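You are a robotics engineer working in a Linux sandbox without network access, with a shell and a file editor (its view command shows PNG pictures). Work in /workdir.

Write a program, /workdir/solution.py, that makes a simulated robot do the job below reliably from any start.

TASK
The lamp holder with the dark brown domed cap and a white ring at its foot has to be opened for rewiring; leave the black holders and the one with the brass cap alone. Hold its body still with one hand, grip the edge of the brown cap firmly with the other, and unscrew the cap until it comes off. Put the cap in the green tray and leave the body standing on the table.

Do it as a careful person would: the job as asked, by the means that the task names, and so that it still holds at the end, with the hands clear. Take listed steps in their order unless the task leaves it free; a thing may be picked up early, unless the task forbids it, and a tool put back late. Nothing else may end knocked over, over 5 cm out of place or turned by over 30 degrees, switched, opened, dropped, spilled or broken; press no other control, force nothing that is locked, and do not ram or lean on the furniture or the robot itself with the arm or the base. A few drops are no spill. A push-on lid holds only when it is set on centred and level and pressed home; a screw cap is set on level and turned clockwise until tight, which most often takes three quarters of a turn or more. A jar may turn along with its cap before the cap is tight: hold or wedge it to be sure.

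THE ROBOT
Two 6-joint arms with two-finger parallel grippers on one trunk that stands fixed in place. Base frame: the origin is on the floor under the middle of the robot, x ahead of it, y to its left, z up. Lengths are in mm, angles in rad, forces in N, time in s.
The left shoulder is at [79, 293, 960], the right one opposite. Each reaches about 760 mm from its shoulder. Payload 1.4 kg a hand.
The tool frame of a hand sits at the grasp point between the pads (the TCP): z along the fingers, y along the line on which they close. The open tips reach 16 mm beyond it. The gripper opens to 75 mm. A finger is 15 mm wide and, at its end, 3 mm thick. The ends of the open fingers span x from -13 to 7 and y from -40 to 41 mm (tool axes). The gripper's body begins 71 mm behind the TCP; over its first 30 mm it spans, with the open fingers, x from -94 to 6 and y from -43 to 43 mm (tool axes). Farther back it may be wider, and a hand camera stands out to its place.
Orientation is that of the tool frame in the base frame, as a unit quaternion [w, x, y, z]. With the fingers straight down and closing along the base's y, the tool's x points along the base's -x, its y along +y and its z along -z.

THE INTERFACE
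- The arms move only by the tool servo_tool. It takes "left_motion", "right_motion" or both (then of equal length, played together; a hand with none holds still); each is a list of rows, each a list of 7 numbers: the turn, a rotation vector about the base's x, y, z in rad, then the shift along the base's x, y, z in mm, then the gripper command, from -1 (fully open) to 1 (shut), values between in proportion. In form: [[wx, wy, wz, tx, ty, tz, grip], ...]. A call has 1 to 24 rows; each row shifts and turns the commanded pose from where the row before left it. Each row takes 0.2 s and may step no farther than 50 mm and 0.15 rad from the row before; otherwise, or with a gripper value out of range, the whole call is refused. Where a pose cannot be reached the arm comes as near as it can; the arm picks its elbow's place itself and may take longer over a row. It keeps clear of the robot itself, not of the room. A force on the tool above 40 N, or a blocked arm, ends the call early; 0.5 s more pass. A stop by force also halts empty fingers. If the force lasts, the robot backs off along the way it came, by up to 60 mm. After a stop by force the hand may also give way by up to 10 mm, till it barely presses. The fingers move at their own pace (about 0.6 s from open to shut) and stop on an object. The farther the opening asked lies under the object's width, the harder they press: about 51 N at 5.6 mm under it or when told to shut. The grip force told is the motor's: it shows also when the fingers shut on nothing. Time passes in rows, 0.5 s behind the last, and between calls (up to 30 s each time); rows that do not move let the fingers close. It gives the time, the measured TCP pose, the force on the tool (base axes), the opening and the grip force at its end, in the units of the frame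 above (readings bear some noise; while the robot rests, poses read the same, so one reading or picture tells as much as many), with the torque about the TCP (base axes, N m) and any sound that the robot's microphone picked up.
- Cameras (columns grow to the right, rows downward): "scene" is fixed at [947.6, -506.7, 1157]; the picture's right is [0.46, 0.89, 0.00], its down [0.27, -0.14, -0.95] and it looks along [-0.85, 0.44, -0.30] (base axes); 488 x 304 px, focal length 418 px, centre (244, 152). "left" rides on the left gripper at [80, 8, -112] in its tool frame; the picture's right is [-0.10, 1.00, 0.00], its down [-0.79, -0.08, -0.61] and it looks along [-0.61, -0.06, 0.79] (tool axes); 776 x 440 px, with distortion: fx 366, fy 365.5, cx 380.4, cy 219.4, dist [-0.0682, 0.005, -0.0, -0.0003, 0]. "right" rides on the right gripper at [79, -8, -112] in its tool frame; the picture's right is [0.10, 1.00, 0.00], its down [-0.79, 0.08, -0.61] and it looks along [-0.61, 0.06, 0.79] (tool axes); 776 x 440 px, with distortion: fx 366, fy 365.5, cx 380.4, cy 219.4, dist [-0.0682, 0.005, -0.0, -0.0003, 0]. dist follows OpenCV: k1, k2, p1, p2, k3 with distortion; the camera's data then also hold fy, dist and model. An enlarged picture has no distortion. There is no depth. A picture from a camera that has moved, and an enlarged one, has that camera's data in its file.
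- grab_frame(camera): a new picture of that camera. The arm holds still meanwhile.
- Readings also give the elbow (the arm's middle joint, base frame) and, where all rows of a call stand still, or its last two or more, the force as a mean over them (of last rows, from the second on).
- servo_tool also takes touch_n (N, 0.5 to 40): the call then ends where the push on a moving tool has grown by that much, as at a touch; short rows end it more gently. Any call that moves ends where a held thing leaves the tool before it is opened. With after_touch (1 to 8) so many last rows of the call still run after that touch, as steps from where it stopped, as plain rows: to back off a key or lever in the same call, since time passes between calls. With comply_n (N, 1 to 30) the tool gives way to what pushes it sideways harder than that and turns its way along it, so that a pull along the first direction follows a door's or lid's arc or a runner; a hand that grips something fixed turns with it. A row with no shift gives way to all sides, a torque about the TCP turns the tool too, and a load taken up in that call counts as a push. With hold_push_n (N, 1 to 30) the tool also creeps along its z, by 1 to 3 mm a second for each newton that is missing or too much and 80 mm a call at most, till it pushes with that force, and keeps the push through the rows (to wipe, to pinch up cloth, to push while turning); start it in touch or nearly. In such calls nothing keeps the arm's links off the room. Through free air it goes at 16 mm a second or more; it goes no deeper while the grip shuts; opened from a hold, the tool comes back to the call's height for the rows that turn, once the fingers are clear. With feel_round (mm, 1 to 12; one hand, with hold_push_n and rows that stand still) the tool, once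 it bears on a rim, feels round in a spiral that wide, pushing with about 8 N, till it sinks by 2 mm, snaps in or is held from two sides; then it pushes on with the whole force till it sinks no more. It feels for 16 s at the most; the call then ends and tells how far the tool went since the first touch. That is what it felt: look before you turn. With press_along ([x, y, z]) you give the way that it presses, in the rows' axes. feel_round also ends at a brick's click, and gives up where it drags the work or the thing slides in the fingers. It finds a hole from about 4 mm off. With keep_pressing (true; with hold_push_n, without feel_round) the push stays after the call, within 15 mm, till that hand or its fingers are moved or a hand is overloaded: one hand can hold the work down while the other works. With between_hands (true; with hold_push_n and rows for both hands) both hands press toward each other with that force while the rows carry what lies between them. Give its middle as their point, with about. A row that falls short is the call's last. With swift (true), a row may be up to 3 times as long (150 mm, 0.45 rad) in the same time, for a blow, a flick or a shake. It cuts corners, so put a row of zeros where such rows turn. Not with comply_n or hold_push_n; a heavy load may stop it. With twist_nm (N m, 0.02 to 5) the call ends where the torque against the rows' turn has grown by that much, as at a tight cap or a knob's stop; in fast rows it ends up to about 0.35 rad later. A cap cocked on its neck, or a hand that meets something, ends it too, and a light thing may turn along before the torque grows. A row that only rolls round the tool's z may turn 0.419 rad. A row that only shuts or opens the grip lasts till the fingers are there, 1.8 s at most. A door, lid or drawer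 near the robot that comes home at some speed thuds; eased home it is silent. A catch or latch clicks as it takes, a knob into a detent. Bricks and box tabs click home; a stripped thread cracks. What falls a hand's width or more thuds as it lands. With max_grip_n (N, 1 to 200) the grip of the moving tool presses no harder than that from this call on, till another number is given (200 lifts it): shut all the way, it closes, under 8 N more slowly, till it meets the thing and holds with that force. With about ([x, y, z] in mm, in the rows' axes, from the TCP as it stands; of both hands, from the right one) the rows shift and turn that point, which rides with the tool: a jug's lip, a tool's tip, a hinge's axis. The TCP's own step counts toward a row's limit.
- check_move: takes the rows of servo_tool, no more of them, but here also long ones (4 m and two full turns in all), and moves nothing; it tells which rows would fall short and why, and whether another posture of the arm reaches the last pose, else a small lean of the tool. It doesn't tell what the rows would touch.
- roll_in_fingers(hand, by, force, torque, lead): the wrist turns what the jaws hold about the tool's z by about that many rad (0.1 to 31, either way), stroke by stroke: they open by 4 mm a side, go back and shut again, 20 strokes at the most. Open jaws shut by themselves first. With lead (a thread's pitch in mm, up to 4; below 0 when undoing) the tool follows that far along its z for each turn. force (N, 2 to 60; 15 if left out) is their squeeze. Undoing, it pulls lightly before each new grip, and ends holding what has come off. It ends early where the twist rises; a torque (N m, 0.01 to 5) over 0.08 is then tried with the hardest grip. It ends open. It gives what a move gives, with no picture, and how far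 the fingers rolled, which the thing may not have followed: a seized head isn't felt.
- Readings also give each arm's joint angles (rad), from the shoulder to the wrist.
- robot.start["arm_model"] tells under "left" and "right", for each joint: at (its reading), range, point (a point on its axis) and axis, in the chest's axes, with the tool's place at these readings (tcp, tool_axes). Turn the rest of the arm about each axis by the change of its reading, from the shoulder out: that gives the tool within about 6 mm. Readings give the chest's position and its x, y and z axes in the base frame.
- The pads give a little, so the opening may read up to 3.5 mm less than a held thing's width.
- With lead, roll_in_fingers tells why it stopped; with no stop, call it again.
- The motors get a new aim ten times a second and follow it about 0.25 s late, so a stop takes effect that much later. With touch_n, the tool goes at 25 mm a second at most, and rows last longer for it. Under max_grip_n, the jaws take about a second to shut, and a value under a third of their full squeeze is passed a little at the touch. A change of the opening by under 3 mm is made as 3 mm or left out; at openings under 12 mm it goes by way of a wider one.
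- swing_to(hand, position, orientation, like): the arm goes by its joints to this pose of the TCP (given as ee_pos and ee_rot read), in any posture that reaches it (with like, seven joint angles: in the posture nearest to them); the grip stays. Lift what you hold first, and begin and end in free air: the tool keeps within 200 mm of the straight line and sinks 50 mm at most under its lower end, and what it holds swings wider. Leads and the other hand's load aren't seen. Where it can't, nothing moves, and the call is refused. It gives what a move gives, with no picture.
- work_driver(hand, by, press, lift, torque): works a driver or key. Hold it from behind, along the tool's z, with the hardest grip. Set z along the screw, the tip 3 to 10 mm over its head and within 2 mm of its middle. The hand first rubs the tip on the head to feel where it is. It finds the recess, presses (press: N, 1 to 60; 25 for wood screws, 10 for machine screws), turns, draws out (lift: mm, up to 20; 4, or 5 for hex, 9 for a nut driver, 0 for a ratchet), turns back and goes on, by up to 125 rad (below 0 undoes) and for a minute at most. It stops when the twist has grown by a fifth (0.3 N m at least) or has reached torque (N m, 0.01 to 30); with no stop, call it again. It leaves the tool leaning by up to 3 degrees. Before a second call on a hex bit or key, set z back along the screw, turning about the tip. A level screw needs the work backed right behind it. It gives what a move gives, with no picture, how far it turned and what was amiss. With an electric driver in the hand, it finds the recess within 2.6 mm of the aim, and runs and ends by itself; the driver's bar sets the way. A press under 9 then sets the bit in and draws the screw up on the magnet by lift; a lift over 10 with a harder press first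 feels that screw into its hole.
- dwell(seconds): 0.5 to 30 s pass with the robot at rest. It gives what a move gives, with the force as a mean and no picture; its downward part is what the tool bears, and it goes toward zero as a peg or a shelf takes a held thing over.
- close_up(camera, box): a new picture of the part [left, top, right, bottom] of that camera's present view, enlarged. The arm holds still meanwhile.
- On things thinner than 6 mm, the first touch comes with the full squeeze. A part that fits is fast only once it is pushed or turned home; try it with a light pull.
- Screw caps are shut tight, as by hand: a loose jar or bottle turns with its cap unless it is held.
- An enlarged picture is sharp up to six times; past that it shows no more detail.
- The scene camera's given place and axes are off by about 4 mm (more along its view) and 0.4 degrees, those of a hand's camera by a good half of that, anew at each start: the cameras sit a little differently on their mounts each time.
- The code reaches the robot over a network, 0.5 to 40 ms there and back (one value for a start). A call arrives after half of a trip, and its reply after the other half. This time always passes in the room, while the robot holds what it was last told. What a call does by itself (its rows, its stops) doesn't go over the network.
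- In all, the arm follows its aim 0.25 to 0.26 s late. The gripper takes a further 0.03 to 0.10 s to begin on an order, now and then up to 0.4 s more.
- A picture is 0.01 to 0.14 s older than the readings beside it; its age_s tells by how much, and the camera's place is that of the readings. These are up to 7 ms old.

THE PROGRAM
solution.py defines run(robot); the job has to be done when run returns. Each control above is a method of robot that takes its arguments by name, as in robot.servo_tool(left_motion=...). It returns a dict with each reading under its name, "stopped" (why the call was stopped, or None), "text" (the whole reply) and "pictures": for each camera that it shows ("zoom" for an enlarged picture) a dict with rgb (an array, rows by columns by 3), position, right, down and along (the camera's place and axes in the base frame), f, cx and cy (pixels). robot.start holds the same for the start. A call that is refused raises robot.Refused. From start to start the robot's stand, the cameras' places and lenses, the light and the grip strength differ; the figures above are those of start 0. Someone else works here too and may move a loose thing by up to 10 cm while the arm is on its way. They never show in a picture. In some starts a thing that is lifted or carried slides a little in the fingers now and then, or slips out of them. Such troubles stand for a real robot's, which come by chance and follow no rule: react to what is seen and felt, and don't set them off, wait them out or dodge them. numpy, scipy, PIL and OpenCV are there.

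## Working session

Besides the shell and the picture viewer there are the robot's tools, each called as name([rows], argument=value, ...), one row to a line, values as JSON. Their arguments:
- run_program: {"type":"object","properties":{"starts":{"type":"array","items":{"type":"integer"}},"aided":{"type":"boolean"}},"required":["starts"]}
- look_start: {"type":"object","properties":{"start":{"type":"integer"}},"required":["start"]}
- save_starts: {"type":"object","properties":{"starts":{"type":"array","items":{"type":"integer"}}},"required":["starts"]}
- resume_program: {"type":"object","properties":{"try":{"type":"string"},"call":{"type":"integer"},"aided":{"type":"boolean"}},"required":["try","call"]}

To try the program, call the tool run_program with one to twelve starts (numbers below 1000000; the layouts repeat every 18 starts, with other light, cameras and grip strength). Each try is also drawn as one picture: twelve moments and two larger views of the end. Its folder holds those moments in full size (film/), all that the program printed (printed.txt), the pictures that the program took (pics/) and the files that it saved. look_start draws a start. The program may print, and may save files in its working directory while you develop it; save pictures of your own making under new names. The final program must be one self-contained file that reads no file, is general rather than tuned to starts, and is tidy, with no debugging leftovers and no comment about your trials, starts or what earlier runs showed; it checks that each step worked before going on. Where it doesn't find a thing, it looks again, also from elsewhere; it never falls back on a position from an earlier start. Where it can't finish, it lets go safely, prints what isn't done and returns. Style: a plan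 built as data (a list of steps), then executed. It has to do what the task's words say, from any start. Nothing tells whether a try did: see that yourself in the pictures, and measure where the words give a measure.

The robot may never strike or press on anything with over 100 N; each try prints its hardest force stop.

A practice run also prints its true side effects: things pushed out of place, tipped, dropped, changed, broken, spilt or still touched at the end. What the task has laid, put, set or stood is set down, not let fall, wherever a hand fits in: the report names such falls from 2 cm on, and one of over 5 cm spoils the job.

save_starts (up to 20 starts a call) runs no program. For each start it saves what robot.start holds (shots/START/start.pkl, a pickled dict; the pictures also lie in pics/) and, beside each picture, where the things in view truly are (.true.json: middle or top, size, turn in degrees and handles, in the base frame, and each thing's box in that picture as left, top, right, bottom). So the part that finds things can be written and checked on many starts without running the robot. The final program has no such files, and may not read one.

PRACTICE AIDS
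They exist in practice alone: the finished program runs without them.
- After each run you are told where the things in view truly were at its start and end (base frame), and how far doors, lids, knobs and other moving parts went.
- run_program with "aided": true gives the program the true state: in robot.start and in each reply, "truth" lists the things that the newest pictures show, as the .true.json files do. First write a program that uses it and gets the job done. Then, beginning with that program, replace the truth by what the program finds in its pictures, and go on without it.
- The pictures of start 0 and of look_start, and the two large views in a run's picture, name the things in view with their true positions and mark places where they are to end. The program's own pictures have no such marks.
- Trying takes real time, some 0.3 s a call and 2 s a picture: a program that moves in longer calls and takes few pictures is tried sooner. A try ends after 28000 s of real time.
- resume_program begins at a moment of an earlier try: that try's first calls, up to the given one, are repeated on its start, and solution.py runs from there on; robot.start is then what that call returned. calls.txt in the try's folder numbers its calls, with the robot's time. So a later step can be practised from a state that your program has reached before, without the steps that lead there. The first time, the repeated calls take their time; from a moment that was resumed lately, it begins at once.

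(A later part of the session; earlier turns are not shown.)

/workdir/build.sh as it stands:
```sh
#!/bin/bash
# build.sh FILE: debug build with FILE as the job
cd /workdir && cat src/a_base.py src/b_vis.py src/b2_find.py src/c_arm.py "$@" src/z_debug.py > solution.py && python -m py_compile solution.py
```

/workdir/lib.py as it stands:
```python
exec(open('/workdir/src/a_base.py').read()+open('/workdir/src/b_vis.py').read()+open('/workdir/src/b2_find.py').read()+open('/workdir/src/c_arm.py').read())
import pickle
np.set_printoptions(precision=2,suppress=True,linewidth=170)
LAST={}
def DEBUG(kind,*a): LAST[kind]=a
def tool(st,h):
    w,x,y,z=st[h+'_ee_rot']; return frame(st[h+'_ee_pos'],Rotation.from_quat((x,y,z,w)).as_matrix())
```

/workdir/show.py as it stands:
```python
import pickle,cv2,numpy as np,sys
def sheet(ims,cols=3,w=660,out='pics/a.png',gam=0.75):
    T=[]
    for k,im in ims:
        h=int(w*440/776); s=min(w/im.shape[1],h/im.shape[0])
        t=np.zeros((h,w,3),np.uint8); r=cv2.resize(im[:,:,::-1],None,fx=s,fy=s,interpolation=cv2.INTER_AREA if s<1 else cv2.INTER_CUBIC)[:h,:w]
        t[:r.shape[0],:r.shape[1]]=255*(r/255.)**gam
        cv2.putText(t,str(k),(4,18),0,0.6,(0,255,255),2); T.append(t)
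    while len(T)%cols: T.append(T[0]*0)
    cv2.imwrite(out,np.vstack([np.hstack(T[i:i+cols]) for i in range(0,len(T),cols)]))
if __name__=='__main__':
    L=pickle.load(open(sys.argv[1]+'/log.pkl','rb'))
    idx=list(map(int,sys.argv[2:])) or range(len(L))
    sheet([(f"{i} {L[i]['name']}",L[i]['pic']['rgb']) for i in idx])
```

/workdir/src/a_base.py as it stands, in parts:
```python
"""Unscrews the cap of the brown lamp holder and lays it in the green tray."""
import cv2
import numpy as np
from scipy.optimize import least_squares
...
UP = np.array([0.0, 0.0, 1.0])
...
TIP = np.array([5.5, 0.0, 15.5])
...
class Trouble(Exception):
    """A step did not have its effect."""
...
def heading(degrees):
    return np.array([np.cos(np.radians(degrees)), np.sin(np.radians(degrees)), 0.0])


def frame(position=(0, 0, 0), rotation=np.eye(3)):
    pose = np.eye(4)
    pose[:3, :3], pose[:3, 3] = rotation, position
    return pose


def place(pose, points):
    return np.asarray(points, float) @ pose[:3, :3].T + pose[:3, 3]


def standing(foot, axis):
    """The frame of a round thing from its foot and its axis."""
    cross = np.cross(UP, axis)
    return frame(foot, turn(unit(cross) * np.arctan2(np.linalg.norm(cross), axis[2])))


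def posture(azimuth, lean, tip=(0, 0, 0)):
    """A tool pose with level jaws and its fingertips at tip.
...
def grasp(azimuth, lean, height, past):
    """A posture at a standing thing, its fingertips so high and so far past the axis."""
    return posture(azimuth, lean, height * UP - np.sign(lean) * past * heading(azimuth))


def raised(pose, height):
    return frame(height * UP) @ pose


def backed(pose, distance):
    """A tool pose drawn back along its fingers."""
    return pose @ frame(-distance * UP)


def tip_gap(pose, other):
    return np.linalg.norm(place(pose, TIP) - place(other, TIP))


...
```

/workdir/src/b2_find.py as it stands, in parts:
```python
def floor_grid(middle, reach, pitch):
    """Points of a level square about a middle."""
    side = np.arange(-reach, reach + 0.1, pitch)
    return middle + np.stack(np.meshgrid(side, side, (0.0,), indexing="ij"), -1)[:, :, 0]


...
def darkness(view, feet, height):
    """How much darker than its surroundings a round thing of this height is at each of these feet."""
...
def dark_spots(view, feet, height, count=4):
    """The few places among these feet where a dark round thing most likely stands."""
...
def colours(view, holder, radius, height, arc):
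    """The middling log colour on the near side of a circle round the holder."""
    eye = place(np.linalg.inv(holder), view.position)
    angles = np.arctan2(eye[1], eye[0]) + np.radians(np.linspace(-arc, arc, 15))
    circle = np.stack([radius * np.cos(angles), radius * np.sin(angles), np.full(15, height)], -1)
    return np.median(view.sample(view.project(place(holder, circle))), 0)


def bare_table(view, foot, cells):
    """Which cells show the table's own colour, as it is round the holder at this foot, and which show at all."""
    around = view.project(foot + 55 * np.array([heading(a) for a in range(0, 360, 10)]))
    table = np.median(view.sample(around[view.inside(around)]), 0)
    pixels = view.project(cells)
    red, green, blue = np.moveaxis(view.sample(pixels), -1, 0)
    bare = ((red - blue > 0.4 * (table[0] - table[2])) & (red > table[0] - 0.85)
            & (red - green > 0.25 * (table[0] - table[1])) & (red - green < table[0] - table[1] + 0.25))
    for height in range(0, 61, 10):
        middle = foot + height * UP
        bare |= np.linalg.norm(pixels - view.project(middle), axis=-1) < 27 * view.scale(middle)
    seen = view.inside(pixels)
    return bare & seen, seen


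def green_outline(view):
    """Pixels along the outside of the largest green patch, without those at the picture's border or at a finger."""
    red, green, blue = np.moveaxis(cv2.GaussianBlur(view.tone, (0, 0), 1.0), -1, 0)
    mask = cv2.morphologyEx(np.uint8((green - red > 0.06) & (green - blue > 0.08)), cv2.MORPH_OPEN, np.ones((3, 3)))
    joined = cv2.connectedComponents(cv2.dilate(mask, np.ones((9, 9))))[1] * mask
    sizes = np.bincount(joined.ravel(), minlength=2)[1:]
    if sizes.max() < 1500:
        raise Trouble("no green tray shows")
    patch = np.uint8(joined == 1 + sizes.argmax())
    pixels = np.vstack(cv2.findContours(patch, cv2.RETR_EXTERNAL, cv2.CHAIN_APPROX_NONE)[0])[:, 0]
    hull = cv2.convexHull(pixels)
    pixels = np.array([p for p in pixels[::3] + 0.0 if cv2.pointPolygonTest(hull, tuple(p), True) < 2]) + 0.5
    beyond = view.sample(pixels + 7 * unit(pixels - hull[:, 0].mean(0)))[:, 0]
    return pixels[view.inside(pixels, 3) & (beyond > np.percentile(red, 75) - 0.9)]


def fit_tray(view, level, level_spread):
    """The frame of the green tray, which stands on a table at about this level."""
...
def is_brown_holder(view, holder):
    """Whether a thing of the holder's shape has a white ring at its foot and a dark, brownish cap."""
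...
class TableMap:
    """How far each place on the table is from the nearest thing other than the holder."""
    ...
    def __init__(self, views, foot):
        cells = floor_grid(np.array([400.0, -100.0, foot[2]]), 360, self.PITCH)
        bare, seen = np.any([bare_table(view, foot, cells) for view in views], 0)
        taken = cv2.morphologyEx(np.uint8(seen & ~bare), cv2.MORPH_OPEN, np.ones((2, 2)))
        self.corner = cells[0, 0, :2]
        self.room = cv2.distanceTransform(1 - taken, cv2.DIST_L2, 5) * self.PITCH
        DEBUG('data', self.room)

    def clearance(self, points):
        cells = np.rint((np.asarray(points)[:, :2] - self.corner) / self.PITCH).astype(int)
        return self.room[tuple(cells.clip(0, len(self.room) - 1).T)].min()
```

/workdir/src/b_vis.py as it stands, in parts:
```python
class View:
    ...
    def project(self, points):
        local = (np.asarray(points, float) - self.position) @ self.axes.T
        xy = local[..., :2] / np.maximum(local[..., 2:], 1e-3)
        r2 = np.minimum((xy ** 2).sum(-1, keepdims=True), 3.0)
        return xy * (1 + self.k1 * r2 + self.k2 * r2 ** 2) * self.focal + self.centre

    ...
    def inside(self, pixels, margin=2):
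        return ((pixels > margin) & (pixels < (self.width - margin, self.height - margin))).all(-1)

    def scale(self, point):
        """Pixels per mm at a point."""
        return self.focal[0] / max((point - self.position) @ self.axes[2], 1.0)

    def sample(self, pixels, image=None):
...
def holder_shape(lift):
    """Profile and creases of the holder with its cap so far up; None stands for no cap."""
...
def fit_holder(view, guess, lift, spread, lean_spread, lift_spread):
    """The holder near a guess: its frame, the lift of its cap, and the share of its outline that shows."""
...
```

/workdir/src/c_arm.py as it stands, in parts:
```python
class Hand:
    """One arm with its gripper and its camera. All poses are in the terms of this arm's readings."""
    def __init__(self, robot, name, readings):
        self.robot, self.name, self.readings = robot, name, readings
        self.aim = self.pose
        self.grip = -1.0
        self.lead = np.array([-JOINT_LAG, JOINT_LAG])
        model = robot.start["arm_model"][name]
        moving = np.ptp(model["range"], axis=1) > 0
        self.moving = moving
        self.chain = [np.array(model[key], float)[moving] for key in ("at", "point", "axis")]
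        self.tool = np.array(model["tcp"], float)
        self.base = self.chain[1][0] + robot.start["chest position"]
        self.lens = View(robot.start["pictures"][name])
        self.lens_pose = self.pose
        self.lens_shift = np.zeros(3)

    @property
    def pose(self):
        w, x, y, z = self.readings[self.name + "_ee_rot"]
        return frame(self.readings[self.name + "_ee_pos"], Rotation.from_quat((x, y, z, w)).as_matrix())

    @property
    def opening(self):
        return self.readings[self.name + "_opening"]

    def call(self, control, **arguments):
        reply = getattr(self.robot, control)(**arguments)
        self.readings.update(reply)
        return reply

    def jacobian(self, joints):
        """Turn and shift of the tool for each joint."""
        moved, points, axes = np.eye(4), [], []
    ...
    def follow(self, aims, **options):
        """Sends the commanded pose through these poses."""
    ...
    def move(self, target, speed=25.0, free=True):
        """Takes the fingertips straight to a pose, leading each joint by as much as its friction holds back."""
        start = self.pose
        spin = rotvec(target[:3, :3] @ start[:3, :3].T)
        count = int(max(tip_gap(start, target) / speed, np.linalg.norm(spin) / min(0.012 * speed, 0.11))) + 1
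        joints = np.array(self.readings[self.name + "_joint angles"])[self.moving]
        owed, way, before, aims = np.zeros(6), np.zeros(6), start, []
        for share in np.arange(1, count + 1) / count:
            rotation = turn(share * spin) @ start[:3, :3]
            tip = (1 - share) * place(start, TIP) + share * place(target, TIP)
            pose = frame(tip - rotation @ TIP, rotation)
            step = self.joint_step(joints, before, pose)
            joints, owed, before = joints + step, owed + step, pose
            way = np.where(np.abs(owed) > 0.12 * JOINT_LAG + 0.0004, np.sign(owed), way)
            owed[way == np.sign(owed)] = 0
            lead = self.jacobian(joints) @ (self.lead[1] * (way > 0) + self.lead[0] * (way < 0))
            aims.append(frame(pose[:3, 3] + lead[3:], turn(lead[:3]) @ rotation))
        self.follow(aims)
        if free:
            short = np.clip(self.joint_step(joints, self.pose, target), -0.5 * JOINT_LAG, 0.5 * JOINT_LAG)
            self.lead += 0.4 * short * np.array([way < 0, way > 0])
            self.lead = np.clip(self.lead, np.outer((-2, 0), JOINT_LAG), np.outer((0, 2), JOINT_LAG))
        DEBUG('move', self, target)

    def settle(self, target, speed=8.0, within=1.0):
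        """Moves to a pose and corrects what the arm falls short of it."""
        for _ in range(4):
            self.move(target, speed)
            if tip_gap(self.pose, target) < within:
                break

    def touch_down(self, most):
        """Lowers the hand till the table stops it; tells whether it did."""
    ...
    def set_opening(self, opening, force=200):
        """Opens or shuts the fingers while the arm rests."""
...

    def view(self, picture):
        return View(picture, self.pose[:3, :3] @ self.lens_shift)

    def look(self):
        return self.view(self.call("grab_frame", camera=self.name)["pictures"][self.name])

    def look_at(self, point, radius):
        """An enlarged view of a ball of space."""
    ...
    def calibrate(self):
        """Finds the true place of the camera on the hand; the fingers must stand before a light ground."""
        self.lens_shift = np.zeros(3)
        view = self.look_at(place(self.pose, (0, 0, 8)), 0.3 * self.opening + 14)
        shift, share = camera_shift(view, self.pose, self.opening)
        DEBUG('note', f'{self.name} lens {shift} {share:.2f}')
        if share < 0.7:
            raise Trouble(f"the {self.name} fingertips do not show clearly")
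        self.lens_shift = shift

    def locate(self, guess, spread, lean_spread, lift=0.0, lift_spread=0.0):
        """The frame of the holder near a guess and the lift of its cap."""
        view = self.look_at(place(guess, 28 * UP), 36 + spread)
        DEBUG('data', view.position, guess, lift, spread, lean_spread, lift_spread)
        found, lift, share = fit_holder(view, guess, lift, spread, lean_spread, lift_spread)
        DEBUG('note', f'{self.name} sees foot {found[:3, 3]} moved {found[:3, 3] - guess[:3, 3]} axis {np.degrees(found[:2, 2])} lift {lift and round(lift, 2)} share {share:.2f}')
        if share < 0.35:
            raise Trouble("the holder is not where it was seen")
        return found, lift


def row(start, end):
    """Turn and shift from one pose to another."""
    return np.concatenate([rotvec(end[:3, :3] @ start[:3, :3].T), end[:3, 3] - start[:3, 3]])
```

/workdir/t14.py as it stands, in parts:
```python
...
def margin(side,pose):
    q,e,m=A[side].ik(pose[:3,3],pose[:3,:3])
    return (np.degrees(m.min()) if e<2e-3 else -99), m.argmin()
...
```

```bash
cd /workdir && python - <<'EOF'
s=open('src/b2_find.py').read()
a=s.index('def bare_table'); b=s.index('def green_outline')
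s=s[:a]+'''def bare_table(view, table, foot, cells):
    """Which cells show the table's colour or the holder that stands at this foot, and which show at all."""
    pixels = view.project(cells)
    red, green, blue = np.moveaxis(view.sample(pixels), -1, 0)
    bare = ((red - blue > 0.4 * (table[0] - table[2])) & (red > table[0] - 0.85)
            & (red - green > 0.25 * (table[0] - table[1])) & (red - green < table[0] - table[1] + 0.25))
    for height in range(0, 61, 10):
        middle = foot + height * UP
        bare |= np.linalg.norm(pixels - view.project(middle), axis=-1) < 27 * view.scale(middle)
    seen = view.inside(pixels)
    return bare & seen, seen


'''+s[b:]
s=s.replace('''        bare, seen = np.any([bare_table(view, foot, cells) for view in views], 0)
''','''        around = floor_grid(foot, 80, 8.0)
        tones = np.vstack([view.sample(view.project(around))[view.inside(view.project(around))] for view in views])
        table = np.median(tones[tones[:, 0] > np.percentile(tones[:, 0], 80) - 0.6], 0)
        bare, seen = np.any([bare_table(view, table, foot, cells) for view in views], 0)
''')
open('src/b2_find.py','w').write(s)

s=open('src/c_arm.py').read()
s=s.replace('''        DEBUG('move', self, target)

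''','''        DEBUG('move', self, target)
        if free and tip_gap(self.pose, target) > 14:
            raise Trouble(f"the {self.name} hand does not get to its aim")

''')
s=s.replace('''        self.follow(aims)
        if free:
''','''        self.follow(aims)
        if free and tip_gap(self.pose, target) < 8:
''')
s=s.replace('''    def settle(self, target, speed=8.0, within=1.0):
        """Moves to a pose and corrects what the arm falls short of it."""
        for _ in range(4):''','''    def settle(self, target, speed=8.0, within=2.0):
        """Moves to a pose and corrects what the arm falls short of it."""
        for _ in range(3):''')
s=s.replace('''    def call(self, control''','''    @property
    def tip(self):
        return place(self.pose, TIP)

    @property
    def holding(self):
        return self.grip > 0 and self.opening > 12

    def call(self, control''')
s=s.replace('''    def view(self, picture):''','''    def take(self, force, what):
        """Shuts the fingers on the holder or on one of its parts."""
        self.set_opening(0, force)
        self.check_hold(what)

    def check_hold(self, what):
        if not 20 < self.opening < 40:
            raise Trouble(f"the {self.name} hand does not hold {what}")

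    def draw_back(self):
        """Opens the fingers and takes them off the work."""
        self.set_opening(max(self.opening, 52))
        self.move(backed(self.pose, 110), 12)

    def view(self, picture):''')
a=s.index("        if share < 0.35:")
b=s.index("def row(")
s=s[:a]+'''        if share < 0.5 or colours(view, found, 15, 28, 40).mean() > np.percentile(view.grey, 90) - 0.4:
            raise Trouble("the holder is not where it was seen")
        self.last_view = view
        return found, lift

    def seek(self, view, feet, lift):
        """The frame of the brown holder if it stands at one of these feet in a wide view, else None."""
        height = holder_shape(lift)[0][-1, 1]
        for foot in dark_spots(view, feet, height):
            rough, _, share = fit_holder(view, frame(foot), lift, 30, 3, 0)
            DEBUG('note', f'candidate {rough[:3, 3]} share {share:.2f} dark {darkness(view, rough[:3, 3], height):.2f}')
            if share > 0.45 and darkness(view, rough[:3, 3], height) > 0.3:
                with suppress(Trouble):
                    found, _ = self.locate(rough, 30, 4, lift)
                    if lift is None or is_brown_holder(self.last_view, found):
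                        return found
        return None

    def approach(self, holder, grip, way, stages, lift):
        """Nears a grip on the holder in stages of (distance, doubt), and looks anew at each."""
        for distance, spread in stages:
            target = frame(distance * way) @ holder @ grip
            self.settle(target, 25 if tip_gap(self.pose, target) > 70 else 9, 2 + distance / 25)
            holder, _ = self.locate(holder, spread, 4, lift)
        return holder


'''+s[b:]
s=s.replace("        self.lens_shift = np.zeros(3)\n\n    @property\n    def pose","        self.lens_shift = np.zeros(3)\n        self.last_view = self.lens\n\n    @property\n    def pose")
open('src/c_arm.py','w').write(s)
s=open('src/a_base.py').read()
s=s.replace('import cv2\n','from collections import namedtuple\nfrom contextlib import suppress\n\nimport cv2\n')
open('src/a_base.py','w').write(s)
EOF
cat > src/d_job.py <<'EOF'


# Where the fingertips go to rest, and to look over the table.
PARKS = {"left": (260, 260, 975), "right": (260, -260, 975)}
LOOKOUTS = {"left": [(230, 170), (360, 170), (330, 40), (330, 340)],
            "right": [(230, -170), (360, -170), (360, -20), (300, -90), (360, -340), (450, -170)]}
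TABLE_LEVELS = range(660, 880, 40)
# Places and azimuths of the holding hand at which both arms have room in their joints.
BENCH = [(x, y, azimuth) for x in range(310, 401, 10) for y in range(-220, -129, 10) for azimuth in (-85, -70)]

# Grips as lean, height of the fingertips and their reach past the holder's axis.
CARRY_GRIP = (-35, 14, 5)
BODY_GRIP = (38, 11, 4)
CAP_GRIP = (-61, 36, 1)
# The cap hand's azimuth against the holding hand's at the ends of a stroke.
STROKE = (-18, 12)
TRAY_LEAN = -38
GENTLE, FIRM, FULL = 25, 35, 200


def footprint(spot, azimuth):
    """Points of the table above which the two hands are low while they work at a spot."""
    holding = [along * heading(azimuth) + side * min(55, 35 + along / 3) * heading(azimuth + 90)
               for along in (-20, 15, 50, 85, 115) for side in (-1, 0, 1)]
    turning = [-radius * heading(azimuth + swing) for radius in (60, 110, 155, 195) for swing in (-22, -3, 16)]
    return spot + np.array(holding + turning)


class Job:
    """What is known of the work so far, and the steps that do it."""

    def __init__(self, robot):
        readings = dict(robot.start)
        self.left, self.right = Hand(robot, "left", readings), Hand(robot, "right", readings)
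        self.lift = 0.0
        self.holder = self.home = self.tray = self.table = self.azimuth = self.across = None

    def park(self, hand):
        hand.move(posture(0, -10, PARKS[hand.name]))

    def lookouts(self, hand):
        """Takes a hand from one lookout to the next."""
        for x, y in LOOKOUTS[hand.name]:
            hand.move(posture(0, -10, (x, y, PARKS[hand.name][2])), free=False)
            yield hand.look()

    def clear_hands(self):
        """Sets down whatever the hands hold and takes them away from the work."""
        for hand in (self.left, self.right):
            if hand.tip[2] < PARKS[hand.name][2] - 100:
                with suppress(Trouble):
                    if hand.holding:
                        hand.touch_down(60)
                hand.draw_back()
                hand.move(raised(hand.pose, 30))
            self.park(hand)

    def check_cameras(self):
        for hand in (self.left, self.right):
            self.park(hand)
            hand.set_opening(45)
        for hand in (self.left, self.right):
            for shift in (0, -40, 60, 120):
                hand.move(posture(0, -10, PARKS[hand.name] + shift * heading(45 * np.sign(hand.base[1]))))
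                if hand.calibrate():
                    break
            else:
                raise Trouble(f"the {hand.name} fingertips do not show clearly")
            hand.set_opening(75)

    def find_holder(self):
        hand, views, holder = self.right, [], None
        hand.set_opening(75)
        feet = np.array([floor_grid((520, -100, level), 440, 5.0) for level in TABLE_LEVELS])
        for view in self.lookouts(hand):
            views.append(view)
            holder = hand.seek(view, feet, self.lift) if holder is None else holder
            if holder is not None and len(views) > 1:
                self.holder, self.table = holder, TableMap(views, holder[:3, 3])
                return
        raise Trouble("the brown holder is nowhere to be seen")

    def tray_pose(self, height):
        """The cap hand over the middle of the tray."""
        reach = self.tray[:3, 3] - self.left.base
        azimuth = np.clip(np.degrees(np.arctan2(reach[1], reach[0])), -80, -50)
        return posture(azimuth, TRAY_LEAN, self.tray[:3, 3] + height * UP)

    def find_tray(self):
        hand = self.left
        for view in self.lookouts(hand):
            with suppress(Trouble):
                self.tray = fit_tray(view, self.holder[2, 3], 25)
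                hand.move(backed(self.tray_pose(50), 70))
                self.tray = fit_tray(hand.look(), self.tray[2, 3], 25)
                self.park(hand)
                return
        raise Trouble("the green tray is nowhere to be seen")

    def carry_grip(self, foot):
        reach = foot - self.right.base
        return grasp(np.degrees(np.arctan2(reach[1], reach[0])), *CARRY_GRIP)

    def carry(self, goal):
        """Takes the holder up with the right hand and stands it at a goal; returns the frame that it had."""
        hand, grip = self.right, self.carry_grip(self.holder[:3, 3])
        hand.set_opening(55)
        start = hand.approach(self.holder, grip, -grip[:3, 2], ((110, 30), (60, 10), (14, 5)), self.lift)
        hand.settle(start @ grip, 6)
        hand.take(GENTLE, "the holder")
        self.home = start if self.home is None else self.home
        path = np.linspace(start[:3, 3], goal[:3, 3], 30)
        height = 14 if self.table.clearance(path) > 30 else 40
        goal = frame(goal[:3, 3], start[:3, :3])
        in_hand = np.linalg.inv(hand.pose) @ start
        hand.move(raised(hand.pose, height), 6)
        hand.check_hold("the holder")
        hand.move(raised(goal @ self.carry_grip(goal[:3, 3]), height), 12)
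        hand.check_hold("the holder")
        held, _ = hand.locate(hand.pose @ in_hand, 8, 8, self.lift)
        held = standing(held[:3, 3], held[:3, 2])
        in_hand = np.linalg.inv(hand.pose) @ held
        hand.move(raised(goal, 7) @ np.linalg.inv(in_hand), 5, free=False)
        if not hand.touch_down(25):
            raise Trouble("the holder meets no table")
        hand.set_opening(55)
        self.holder, _ = hand.locate(hand.pose @ in_hand, 10, 4, self.lift)
        hand.draw_back()

    def bring_holder(self):
        foot = self.holder[:3, 3]

        def merit(place_on_bench):
            spot = np.array([*place_on_bench[:2], foot[2]])
            room = self.table.clearance(footprint(spot, place_on_bench[2]))
            return min(room, 36) - 0.04 * np.linalg.norm(spot - foot), room

        x, y, self.azimuth = best = max(BENCH, key=merit)
        DEBUG('note', f'bench {best} merit {merit(best)}')
        if merit(best)[1] < 10:
            raise Trouble("there is no free place for both hands")
        if np.hypot(x - foot[0], y - foot[1]) > 15:
            self.carry(frame((x, y, foot[2] if self.home is None else self.holder[2, 3])))

    def hold_body(self):
        left, right = self.left, self.right
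        grip = grasp(self.azimuth, *BODY_GRIP)
        right.set_opening(55)
        holder = right.approach(self.holder, grip, UP, ((105, 30),), self.lift)
        left.move(raised(backed(frame(holder[:3, 3]) @ grasp(self.azimuth, *CAP_GRIP), 150), 45))
        left.set_opening(55)
        feet = np.array([floor_grid(holder[:3, 3] + rise * UP, 70, 4.0) for rise in (-40, -20, 0, 20, 40)])
        self.across = left.seek(left.look(), feet, self.lift)
        if self.across is None:
            raise Trouble("the left camera does not find the holder")
        holder = right.approach(holder, grip, UP, ((60, 10), (25, 5), (8, 3)), self.lift)
        right.settle(raised(holder @ grip, 8))
        right.touch_down(25)
        holder, _ = right.locate(holder, 3, 3, self.lift)
        tip = place(np.linalg.inv(holder), right.tip)
        DEBUG('note', f'tip in holder {tip}')
        if not 4 < tip[2] < 16:
            raise Trouble("the holding fingers do not get down to the foot")
        right.take(FULL, "the body")
        self.holder, _ = right.locate(holder, 3, 3, self.lift)
        right.follow([raised(right.pose, -6)])

    def comes_off(self):
        """Pulls lightly at the cap and tells whether it parts from the body."""
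        left, right = self.left, self.right
        start, gap = left.pose, left.tip[2] - right.tip[2]
        for pull, least in ((12, 5.5), (17, 10.5)):
            left.move(raised(start, pull), 4, free=False)
            DEBUG('note', f'pull {pull}: left {left.tip[2] - place(start, TIP)[2]:.1f} gain {left.tip[2] - right.tip[2] - gap:.1f} openings {left.opening} {right.opening}')
            if left.tip[2] - right.tip[2] - gap < least:
                left.move(start, 4, free=False)
                return False
        left.check_hold("the cap")
        right.check_hold("the body")
        return True

    def unscrew_cap(self):
        left, right = self.left, self.right
        middle = grasp(self.azimuth + np.mean(STROKE), *CAP_GRIP)
        holder = left.approach(self.across, middle, -middle[:3, 2], ((110, 25), (60, 10), (28, 5)), self.lift)
        first, last = (grasp(self.azimuth + swing, *CAP_GRIP) for swing in STROKE)
        at_last = left.approach(holder, last, -last[:3, 2], ((12, 6), (2, 3)), self.lift)
        left.set_opening(48)
        at_first = left.approach(holder, first, UP, ((4, 8),), self.lift)
        for stroke in range(60):
            left.move(at_first @ raised(first, self.lift), 10)
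            at_first, self.lift = left.locate(at_first, 3, 2, self.lift, 0.7)
            if tip_gap(left.pose, at_first @ raised(first, self.lift)) > 2:
                left.settle(at_first @ raised(first, self.lift), 5)
            DEBUG('note', f'stroke {stroke} tip in holder {place(np.linalg.inv(at_first), left.tip)}')
            left.take(FULL if self.lift < 0.8 else FIRM, "the cap")
            left.move(at_last @ raised(last, self.lift), 8, free=False)
            right.check_hold("the body")
            if stroke > 2 and self.comes_off():
                self.lift, self.across = None, at_last
                return
            left.set_opening(48)
            at_last, self.lift = left.locate(at_last, 3, 2, self.lift, 0.7)
        raise Trouble("the cap does not come off")

    def lay_cap(self):
        hand = self.left
        away = hand.tip - 80 * heading(self.azimuth)
        hand.move(frame(-20 * heading(self.azimuth)) @ hand.pose, 6)
        hand.move(posture(self.azimuth, TRAY_LEAN, away), 8)
        DEBUG('note', f'cap away {hand.opening}')
        self.right.look_at(place(self.holder, 28 * UP), 40)
        hand.look()
        hand.check_hold("the cap")
        for _ in range(5):
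            hand.move(self.tray_pose(50), 15)
            hand.check_hold("the cap")
            self.tray = fit_tray(hand.look(), self.tray[2, 3], 6)
            if np.linalg.norm((hand.tip - self.tray[:3, 3])[:2]) < 12:
                break
        hand.move(self.tray_pose(20), 6, free=False)
        hand.touch_down(25)
        DEBUG('note', f'cap down, tip in tray {hand.tip - self.tray[:3, 3]}')
        hand.check_hold("the cap")
        hand.draw_back()
        hand.look()

    def release_body(self):
        self.right.set_opening(55)
        self.right.move(raised(self.right.pose, 100), 12)
        self.park(self.left)

    def return_body(self):
        if self.home is not None:
            self.carry(self.home)


Step = namedtuple("Step", "name action fallback")

PLAN = [
    Step("check the hand cameras", Job.check_cameras, "check the hand cameras"),
    Step("find the brown holder", Job.find_holder, "find the brown holder"),
    Step("find the green tray", Job.find_tray, "find the green tray"),
    Step("stand the holder where both hands fit", Job.bring_holder, "find the brown holder"),
    Step("hold the body", Job.hold_body, "find the brown holder"),
    Step("unscrew the cap", Job.unscrew_cap, "find the brown holder"),
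    Step("lay the cap in the green tray", Job.lay_cap, "let go of the body"),
    Step("let go of the body", Job.release_body, "let go of the body"),
    Step("stand the body back in its place", Job.return_body, "take the hands away"),
    Step("take the hands away", Job.clear_hands, "take the hands away"),
]
SETBACKS = 3


def run(robot):
    job, names = Job(robot), [step.name for step in PLAN]
    index = setbacks = 0
    while index < len(PLAN):
        step = PLAN[index]
        DEBUG('note', f'==== {step.name}')
        try:
            step.action(job)
            index += 1
        except (Trouble, robot.Refused) as trouble:
            print(f"Could not {step.name}: {trouble}")
            DEBUG('note', f'TROUBLE {trouble}')
            with suppress(Trouble, robot.Refused):
                job.clear_hands()
            setbacks += 1
            if setbacks > SETBACKS:
                print("Not done:", "; ".join(names[index:]))
                return
            index = names.index(step.fallback)
    print("Done.")
EOF
python - <<'EOF'
s=open('/workdir/src/c_arm.py').read()
s=s.replace('''        """Finds the true place of the camera on the hand; the fingers must stand before a light ground."""''','''        """Finds the true place of the camera on the hand; tells whether the fingertips showed well enough."""''')
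s=s.replace('''        if share < 0.7:
            raise Trouble(f"the {self.name} fingertips do not show clearly")
        self.lens_shift = shift
''','''        self.lens_shift = shift
        return share > 0.72
''')
open('/workdir/src/c_arm.py','w').write(s)
EOF
./build.sh src/d_job.py && python - <<'EOF'
exec(open('/workdir/t14.py').read().split('for az in')[0])
for side,pts in {"left": [(230, 170), (360, 170), (330, 40), (330, 340),(260,260),(345,345)],"right": [(230, -170), (360, -170), (360, -20), (300, -90), (360, -340), (450, -170),(260,-260)]}.items():
    print([(p,round(float(margin(side,posture(0,-10,(*p,975)))[0]))) for p in pts])
EOF
```

```text
[((230, 170), 16), ((360, 170), 17), ((330, 40), 11), ((330, 340), 19), ((260, 260), 17), ((345, 345), 19)]
[((230, -170), 16), ((360, -170), 17), ((360, -20), 6), ((300, -90), 16), ((360, -340), 18), ((450, -170), 8), ((260, -260), 17)]
```

run_program(starts=[1])

```text
start 1: the program ran to its end; ended at 403 s after 376 calls; force stops 0; side effects: none; picture: runs/012_start1/film.png
truly, at the start (base frame, mm): brown lamp holder middle [420.0, -90.0, 780.0], turned 180.0 degrees; sorting tray middle [320.0, 90.0, 774.0], turned 180.0 degrees; brown lamp holder cap middle [420.0, -90.0, 805.0], turned 180.0 degrees; sorting tray middle [478.0, 60.0, 774.0], turned 179.0 degrees; kitchen scale tare button middle [452.0, -345.0, 779.0], slid to -0.0 (shut 0.0, open 2.0); kitchen scale middle [538.0, -290.0, 769.0], turned -90.0 degrees; screwdriver middle [445.0, 399.0, 768.0], turned 0.0 degrees; dusting brush middle [670.0, -150.0, 768.0], turned -6.0 degrees; bulb carton middle [686.0, 295.0, 785.0], turned 178.0 degrees
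truly, at the end (base frame, mm): brown lamp holder middle [419.0, -92.0, 780.0], turned 180.0 degrees; brown lamp holder cap middle [333.0, 83.0, 776.0], turned 41.0 degrees; sorting tray middle [325.0, 86.0, 774.0], turned 180.0 degrees; kitchen scale tare button middle [452.0, -345.0, 779.0], slid to -0.0 (shut 0.0, open 2.0); screwdriver middle [445.0, 399.0, 768.0], turned 0.0 degrees; kitchen scale middle [538.0, -290.0, 769.0], turned -90.0 degrees; sorting tray middle [478.0, 60.0, 774.0], turned 179.0 degrees
truly, parts that move: kitchen scale tare button slides from 0 (shut) to 2 (open) mm: -0 at the start, -0 to -0 on the way, -0 at the end; lot two bulb carton flap turns from 0 (shut) to 170 (open) degrees: 0 at the start, 0 to 0 on the way, 0 at the end; lot one bulb carton flap turns from 0 (shut) to 170 (open) degrees: 0 at the start, 0 to 0 on the way, 0 at the end
Could not hold the body: the left camera does not find the holder
Could not hold the body: the left camera does not find the holder
Could not hold the body: the left camera does not find the holder
Done.
```

```bash
cd /workdir && grep -v '^   #' runs/012_start1/trace.txt | grep -v 'sees foot' | cut -c1-150 | awk '!/stroke|pull/ || NR%6==0' | head -120; grep -n 'left sees' runs/012_start1/trace.txt | head -12; grep -n '!!' runs/012_start1/trace.txt | head
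```

```text
[-1] ==== check the hand cameras
[0] left lens [ 4.  -0.2  0.3] 0.96
[1] right lens [ 2.  -1.7 -2.5] 0.93
[1] ==== find the brown holder
[2] candidate [623.7 293.  865.5] share 0.52 dark 0.51
[3] candidate [435.8 -90.9 750.2] share 0.74 dark 0.73
[4] ring 1.42 0.45 cap 1.21 0.48
[5] ==== find the green tray
[6] tray [349.5  74.2 758.3] yaw 0 share 1.00 n 134
[7] tray [333.8  68.9 767. ] yaw -0 share 0.99 n 146
[7] ==== stand the holder where both hands fit
[7] bench (340, -210, -85) merit (np.float64(30.192493476278486), np.float32(39.1504))
[12] ==== hold the body
[14] candidate [ 345.1 -233.   782.5] share 0.83 dark 0.00
[14] TROUBLE the left camera does not find the holder
[14] ==== find the brown holder
[15] candidate [627.6 297.4 863.6] share 0.48 dark 0.50
[16] candidate [ 430.2 -222.4  663.5] share 0.36 dark 0.34
[16] candidate [ 418.9 -270.6  789.6] share 0.24 dark 0.31
[16] candidate [510.5   2.9 660.9] share 0.26 dark 0.50
[17] candidate [659.7 277.  866.7] share 0.39 dark 0.52
[17] candidate [ 620.6 -290.9  691.8] share 0.19 dark 0.65
[17] candidate [907.1 -55.  833.8] share 0.51 dark 0.49
[18] candidate [497.1 -62.5 841.1] share 0.14 dark 0.57
[19] candidate [670.2 348.2 870.9] share 0.45 dark 0.60
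[20] candidate [ 531.  -115.9  806.8] share 0.19 dark 0.58
[20] candidate [554.1 112.3 767.4] share 0.18 dark 0.20
[20] candidate [1003.8   72.9  805.5] share 0.39 dark 0.47
[21] candidate [ 354.  -215.9  758.3] share 0.71 dark 0.81
[22] ring 0.85 0.23 cap 0.78 0.47
[22] ==== find the green tray
[23] tray [348.9  74.3 758.4] yaw -0 share 1.00 n 137
[24] tray [334.   68.6 767.1] yaw -0 share 0.99 n 148
[24] ==== stand the holder where both hands fit
[24] bench (350, -210, -85) merit (np.float64(35.816192616731556), np.float32(44.0))
[24] ==== hold the body
[26] candidate [ 348.4 -271.5  774.6] share 0.41 dark 0.63
[26] TROUBLE the left camera does not find the holder
[26] ==== find the brown holder
[27] candidate [ 354.6 -215.7  755.1] share 0.70 dark 0.85
[28] ring 1.42 0.33 cap 0.95 0.52
[29] ==== find the green tray
[30] tray [349.2  74.2 758.2] yaw -0 share 1.00 n 141
[31] tray [333.4  68.6 767.5] yaw -0 share 0.98 n 145
[31] ==== stand the holder where both hands fit
[31] bench (350, -220, -85) merit (np.float64(35.77219547618892), np.float32(36.0))
[31] ==== hold the body
[33] candidate [ 348.4 -271.3  774.7] share 0.42 dark 0.62
[33] TROUBLE the left camera does not find the holder
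[33] ==== find the brown holder
[34] candidate [627.2 297.3 864.4] share 0.52 dark 0.43
[35] candidate [ 417.6 -221.2  683.2] share 0.35 dark 0.41
[35] candidate [ 417.6 -270.8  785.9] share 0.25 dark 0.50
[35] candidate [514.3   5.  655. ] share 0.27 dark 0.51
[36] candidate [662.3 279.9 865.6] share 0.40 dark 0.47
[36] candidate [ 618.  -289.   694.5] share 0.18 dark 0.63
[36] candidate [ 498.6 -255.8  847.4] share 0.18 dark 0.59
[36] candidate [673.4 249.3 839.3] share 0.65 dark -0.86
[37] candidate [665.1 342.9 875.3] share 0.44 dark 0.72
[37] candidate [ 526.2 -114.7  818.5] share 0.26 dark 0.44
[37] candidate [973.4  69.  818.5] share 0.41 dark 0.47
[37] candidate [555.3 111.8 767.2] share 0.20 dark 0.20
[38] candidate [ 353.8 -215.8  757.8] share 0.70 dark 0.80
[39] ring 0.87 0.22 cap 0.77 0.52
[39] ==== find the green tray
[40] tray [349.5  73.8 758.3] yaw -0 share 1.00 n 141
[41] tray [332.9  69.1 767. ] yaw -0 share 0.98 n 144
[41] ==== stand the holder where both hands fit
[41] bench (350, -210, -85) merit (np.float64(35.819862223781676), np.float32(44.0))
[41] ==== hold the body
[43] candidate [ 345.9 -258.6  777.4] share 0.56 dark 0.42
[44] ring 1.27 0.51 cap 1.16 0.34
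[48] tip in holder [-0.   4.1  8.8]
[49] ==== unscrew the cap
[62] stroke 3 tip in holder [ 0.2 -0.4 35.4]
[68] stroke 6 tip in holder [ 0.5  0.4 37.5]
[74] stroke 9 tip in holder [ 0.1 -2.  37.2]
[80] stroke 12 tip in holder [-0.7 -1.2 36.9]
[86] stroke 15 tip in holder [-1.1 -1.3 37.7]
[92] stroke 18 tip in holder [ 0.1 -0.5 38.4]
[92] ==== lay the cap in the green tray
[92] cap away 33.2
[95] tray [328.   70.3 768.5] yaw -1 share 1.00 n 176
[95] cap down, tip in tray [ 4.4 -1.9 10. ]
[96] ==== let go of the body
[96] ==== stand the body back in its place
[101] ==== take the hands away
145:[44] left sees foot [ 344.9 -230.6  783.5] moved [-1.  28.   6.1] axis [-3.2  2.9] lift 0.0 share 0.81
165:[50] left sees foot [ 340.  -234.1  780.5] moved [-5.  -3.5 -3. ] axis [-2.7  1. ] lift 0.0 share 0.66
167:[51] left sees foot [ 336.8 -231.7  781.4] moved [-3.1  2.4  0.8] axis [-3.4  4.2] lift 0.0 share 0.79
169:[52] left sees foot [ 334.3 -231.2  781.2] moved [-2.6  0.5 -0.1] axis [-3.1  3.6] lift 0.0 share 0.75
171:[53] left sees foot [ 332.5 -230.4  783. ] moved [-1.8  0.8  1.8] axis [-2.7  3.9] lift 0.0 share 0.85
173:[54] left sees foot [ 331.7 -230.1  782.5] moved [-0.8  0.3 -0.5] axis [-2.3  3.9] lift 0.0 share 0.82
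176:[55] left sees foot [ 333.8 -231.2  777.6] moved [-0.4  0.  -3.6] axis [-2.8  4. ] lift 0.0 share 0.80
178:[56] left sees foot [ 334.8 -230.2  776.5] moved [ 1.   1.  -1.1] axis [-3.2  3.9] lift 0.23 share 0.84
184:[57] left sees foot [ 332.4 -229.7  783.4] moved [0.7 0.4 0.8] axis [-2.7  3.6] lift 0.33 share 0.85
186:[58] left sees foot [ 334.9 -229.2  777.5] moved [0.1 1.  1. ] axis [-3.2  3.1] lift 0.37 share 0.80
189:[59] left sees foot [ 333.  -228.7  783.4] moved [0.6 1.1 0. ] axis [-2.5  3.4] lift 0.05 share 0.89
191:[60] left sees foot [ 335.3 -229.3  777.2] moved [ 0.4 -0.1 -0.3] axis [-3.2  3.1] lift 0.29 share 0.78
```

View /workdir/runs/012_start1/film.png

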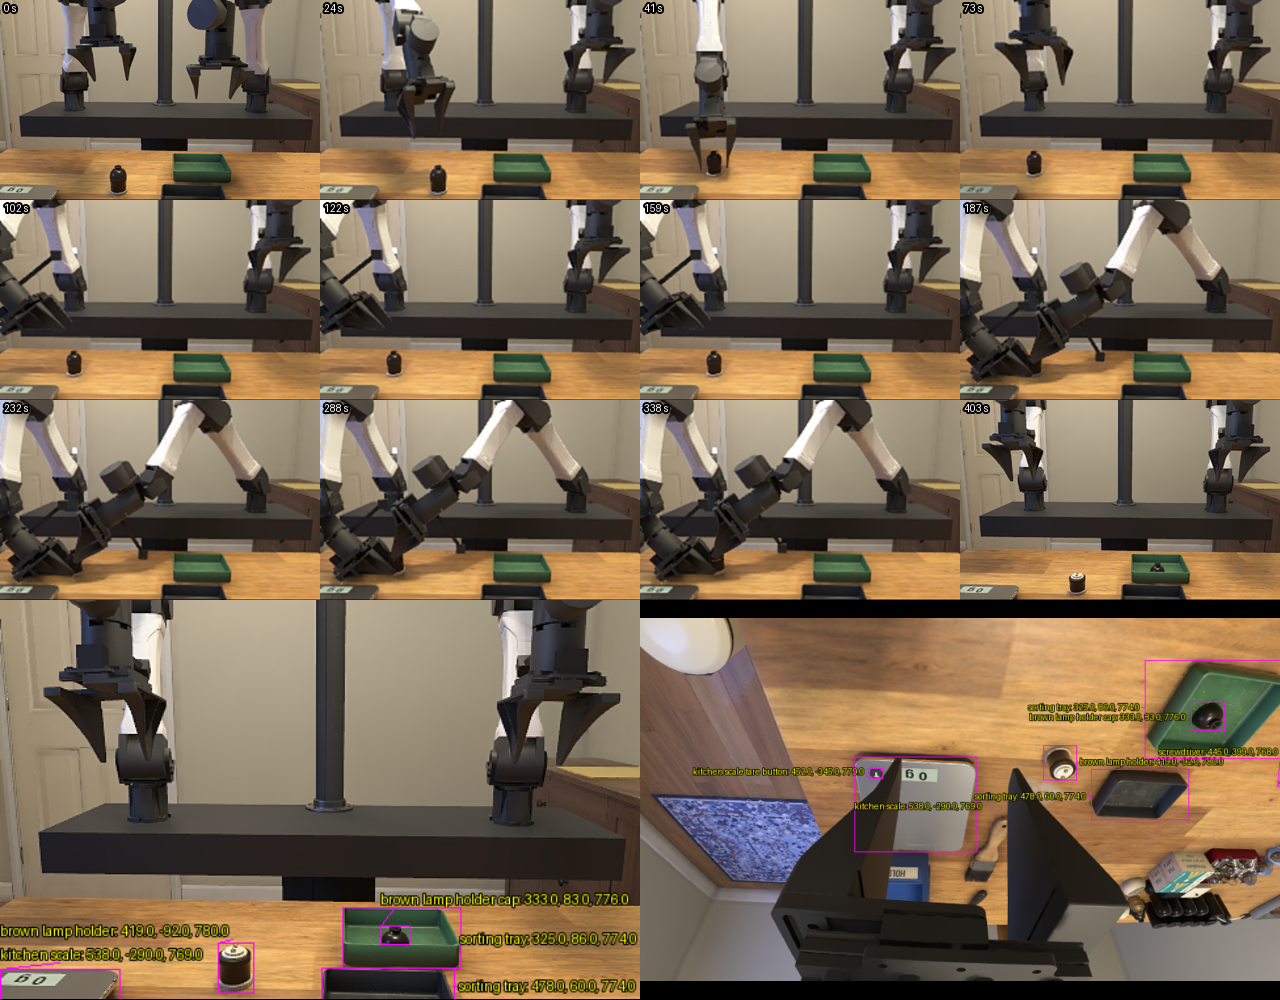

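```bash
cd /workdir && python show.py runs/012_start1 14 26 15 3 93 94 95 96 98; sed -n '/==== lay/,$p' runs/012_start1/trace.txt | cut -c1-170
```

```text
[92] ==== lay the cap in the green tray
   #330 l t348 tip [ 325.7 -200.1  835.4] err [-1.6  2.1 -3.7] 0.8deg F [2.4, -7.2, -2.1] M [0.11, 0.06, 0.06] op 33.2
   #331 l t350 tip [ 320.9 -141.5  836.5] err [-1.2  1.  -2.7] 0.5deg F [-2.4, 2.5, 0.8] M [-0.02, -0.06, 0.03] op 33.2
[92] cap away 33.2
   #334 l t354 tip [331.4  70.6 818.2] err [-1.5  1.5  1.1] 0.3deg F [2.5, -3.1, -2.1] M [0.06, 0.05, -0.01] op 33.2
[95] tray [328.   70.3 768.5] yaw -1 share 1.00 n 176
   #336 l t356 tip [326.8  72.1 786.3] err [-1.2  1.8 -2.2] 0.7deg F [2.9, -0.2, 1.1] M [0.04, 0.09, -0.09] op 33.2
   #337 l t356 tip [327.3  71.9 784.7] err [ 0.5 -0.2  1.3] 0.3deg F [-1.4, 1.5, 4.6] M [0.07, 0.09, -0.01] op 33.2
   #338 l t358 tip [327.6  71.2 781.7] err [ 0.8 -0.9  1.3] 0.4deg F [0.4, 0.1, 2.8] M [0.07, 0.07, -0.07] op 33.2
   #339 l t358 tip [327.5  71.2 778.6] err [ 0.7 -0.9  1.3] 0.7deg F [0.0, 0.0, 3.8] M [0.07, 0.05, -0.03] op 33.0
   #340 l t360 tip [332.2  68.8 778. ] err [ 5.4 -3.3  3.7] 1.1deg F [-2.5, 1.1, 5.6] M [0.15, 0.12, -0.04] op 33.0
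[95] cap down, tip in tray [ 4.4 -1.9 10. ]
   #343 l t364 tip [285.2 119.8 865. ] err [-1.6  0.2  0.5] 0.2deg F [1.4, -2.2, -0.1] M [-0.02, -0.03, 0.05] op 52.0
[96] ==== let go of the body
   #346 r t367 tip [ 336.1 -200.   864.2] err [-1.4 -0.1 -2.4] 0.3deg F [1.2, 0.3, -3.3] M [-0.02, -0.04, -0.01] op 55.5
   #347 l t369 tip [258.3 260.2 975.8] err [-1.7  0.2  0.8] 0.6deg F [-3.0, -0.3, -2.2] M [0.0, -0.08, -0.02] op 52.0
[96] ==== stand the body back in its place
   #349 r t375 tip [ 281.1 -225.8  858.5] err [0.3 0.6 1.8] 0.2deg F [2.5, 0.3, 0.2] M [0.01, 0.09, -0.01] op 55.5
[97] right sees foot [ 347.2 -203.5  759.7] moved [11.3  4.9  7. ] axis [0.2 2.3] lift None share 0.62
   #351 r t377 tip [ 318.3 -212.1  821.7] err [-1.   0.2 -1.1] 0.5deg F [-3.4, -1.8, 0.2] M [0.01, 0.09, -0.01] op 55.5
[98] right sees foot [ 346.  -201.6  760.2] moved [-1.2  1.9  0.5] axis [-0.2  2.2] lift None share 0.70
   #353 r t379 tip [ 342.7 -202.1  785.9] err [-0.4 -0.1  0.3] 0.4deg F [-2.1, -2.1, 1.3] M [-0.03, 0.05, 0.07] op 55.5
[99] right sees foot [ 345.6 -199.9  759.8] moved [-0.4  1.7 -0.4] axis [-0.5  2.5] lift None share 0.69
   #355 r t380 tip [ 350.9 -198.2  774.1] err [ 0.6 -0.5  0.3] 0.4deg F [-4.2, -3.1, 2.6] M [-0.02, 0.06, 0.0] op 55.5
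   #359 r t384 tip [ 350.  -199.6  786.2] err [-0.8 -0.9 -0.8] 0.4deg F [-0.6, -0.3, -5.1] M [0.02, -0.08, 0.0] op 33.5
   #360 r t387 tip [425.7 -83.3 789.9] err [-1.6 -0.1  0.5] 0.1deg F [1.0, 0.2, -0.1] M [-0.05, 0.02, -0.1] op 33.5
[100] right sees foot [422.3 -84.8 774.6] moved [ 1.5  0.8 -2.1] axis [2.1 3.4] lift None share 0.50
   #362 r t388 tip [423.4 -87.2 781.2] err [-2.3 -2.1 -2.8] 0.4deg F [5.1, 2.8, -3.5] M [0.0, 0.06, -0.03] op 33.5
   #363 r t389 tip [421.2 -88.  776.2] err [-2.2 -0.8 -2. ] 0.0deg F [-3.1, -2.5, 1.9] M [0.09, -0.06, 0.05] op 33.5
   #364 r t389 tip [424.2 -88.6 775.1] err [ 0.7 -1.4 -0.1] 0.3deg F [0.6, 0.5, -0.1] M [0.02, 0.13, 0.0] op 33.5
   #365 r t390 tip [424.4 -85.5 774.7] err [0.9 1.7 2.5] 0.6deg F [1.3, 0.3, 3.8] M [-0.09, 0.19, -0.06] op 33.5
   #366 r t391 tip [427.1 -86.  774.3] err [3.6 1.2 5.1] 1.0deg F [0.1, 0.6, 5.5] M [-0.04, 0.15, -0.01] op 33.5
[101] right sees foot [422.7 -89.  761.2] moved [-2.3 -2.   1.7] axis [-0.7  2.2] lift None share 0.58
   #371 r t396 tip [ 367.5 -114.6  862.4] err [0.4 1.2 0.5] 0.4deg F [2.7, 1.1, -1.3] M [0.03, -0.11, 0.05] op 55.5
[101] ==== take the hands away
   #372 l t397 tip [260.8 259.8 976.6] err [ 0.8 -0.2  1.6] 0.5deg F [2.4, -0.4, 1.7] M [0.01, 0.03, -0.02] op 52.0
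   #374 r t400 tip [ 307.1 -143.5  950.8] err [0.4 1.6 2.1] 0.3deg F [1.2, -1.1, -2.0] M [0.06, -0.05, 0.08] op 55.5
   #375 r t401 tip [ 306.3 -142.6  981.3] err [-0.8  0.9  0.4] 0.6deg F [0.1, -0.8, -3.0] M [0.04, -0.06, 0.07] op 55.5
   #376 r t403 tip [ 259.7 -258.3  974.6] err [-0.3  1.7 -0.4] 0.3deg F [-2.3, 0.9, -2.4] M [-0.04, -0.03, -0.03] op 55.5
```

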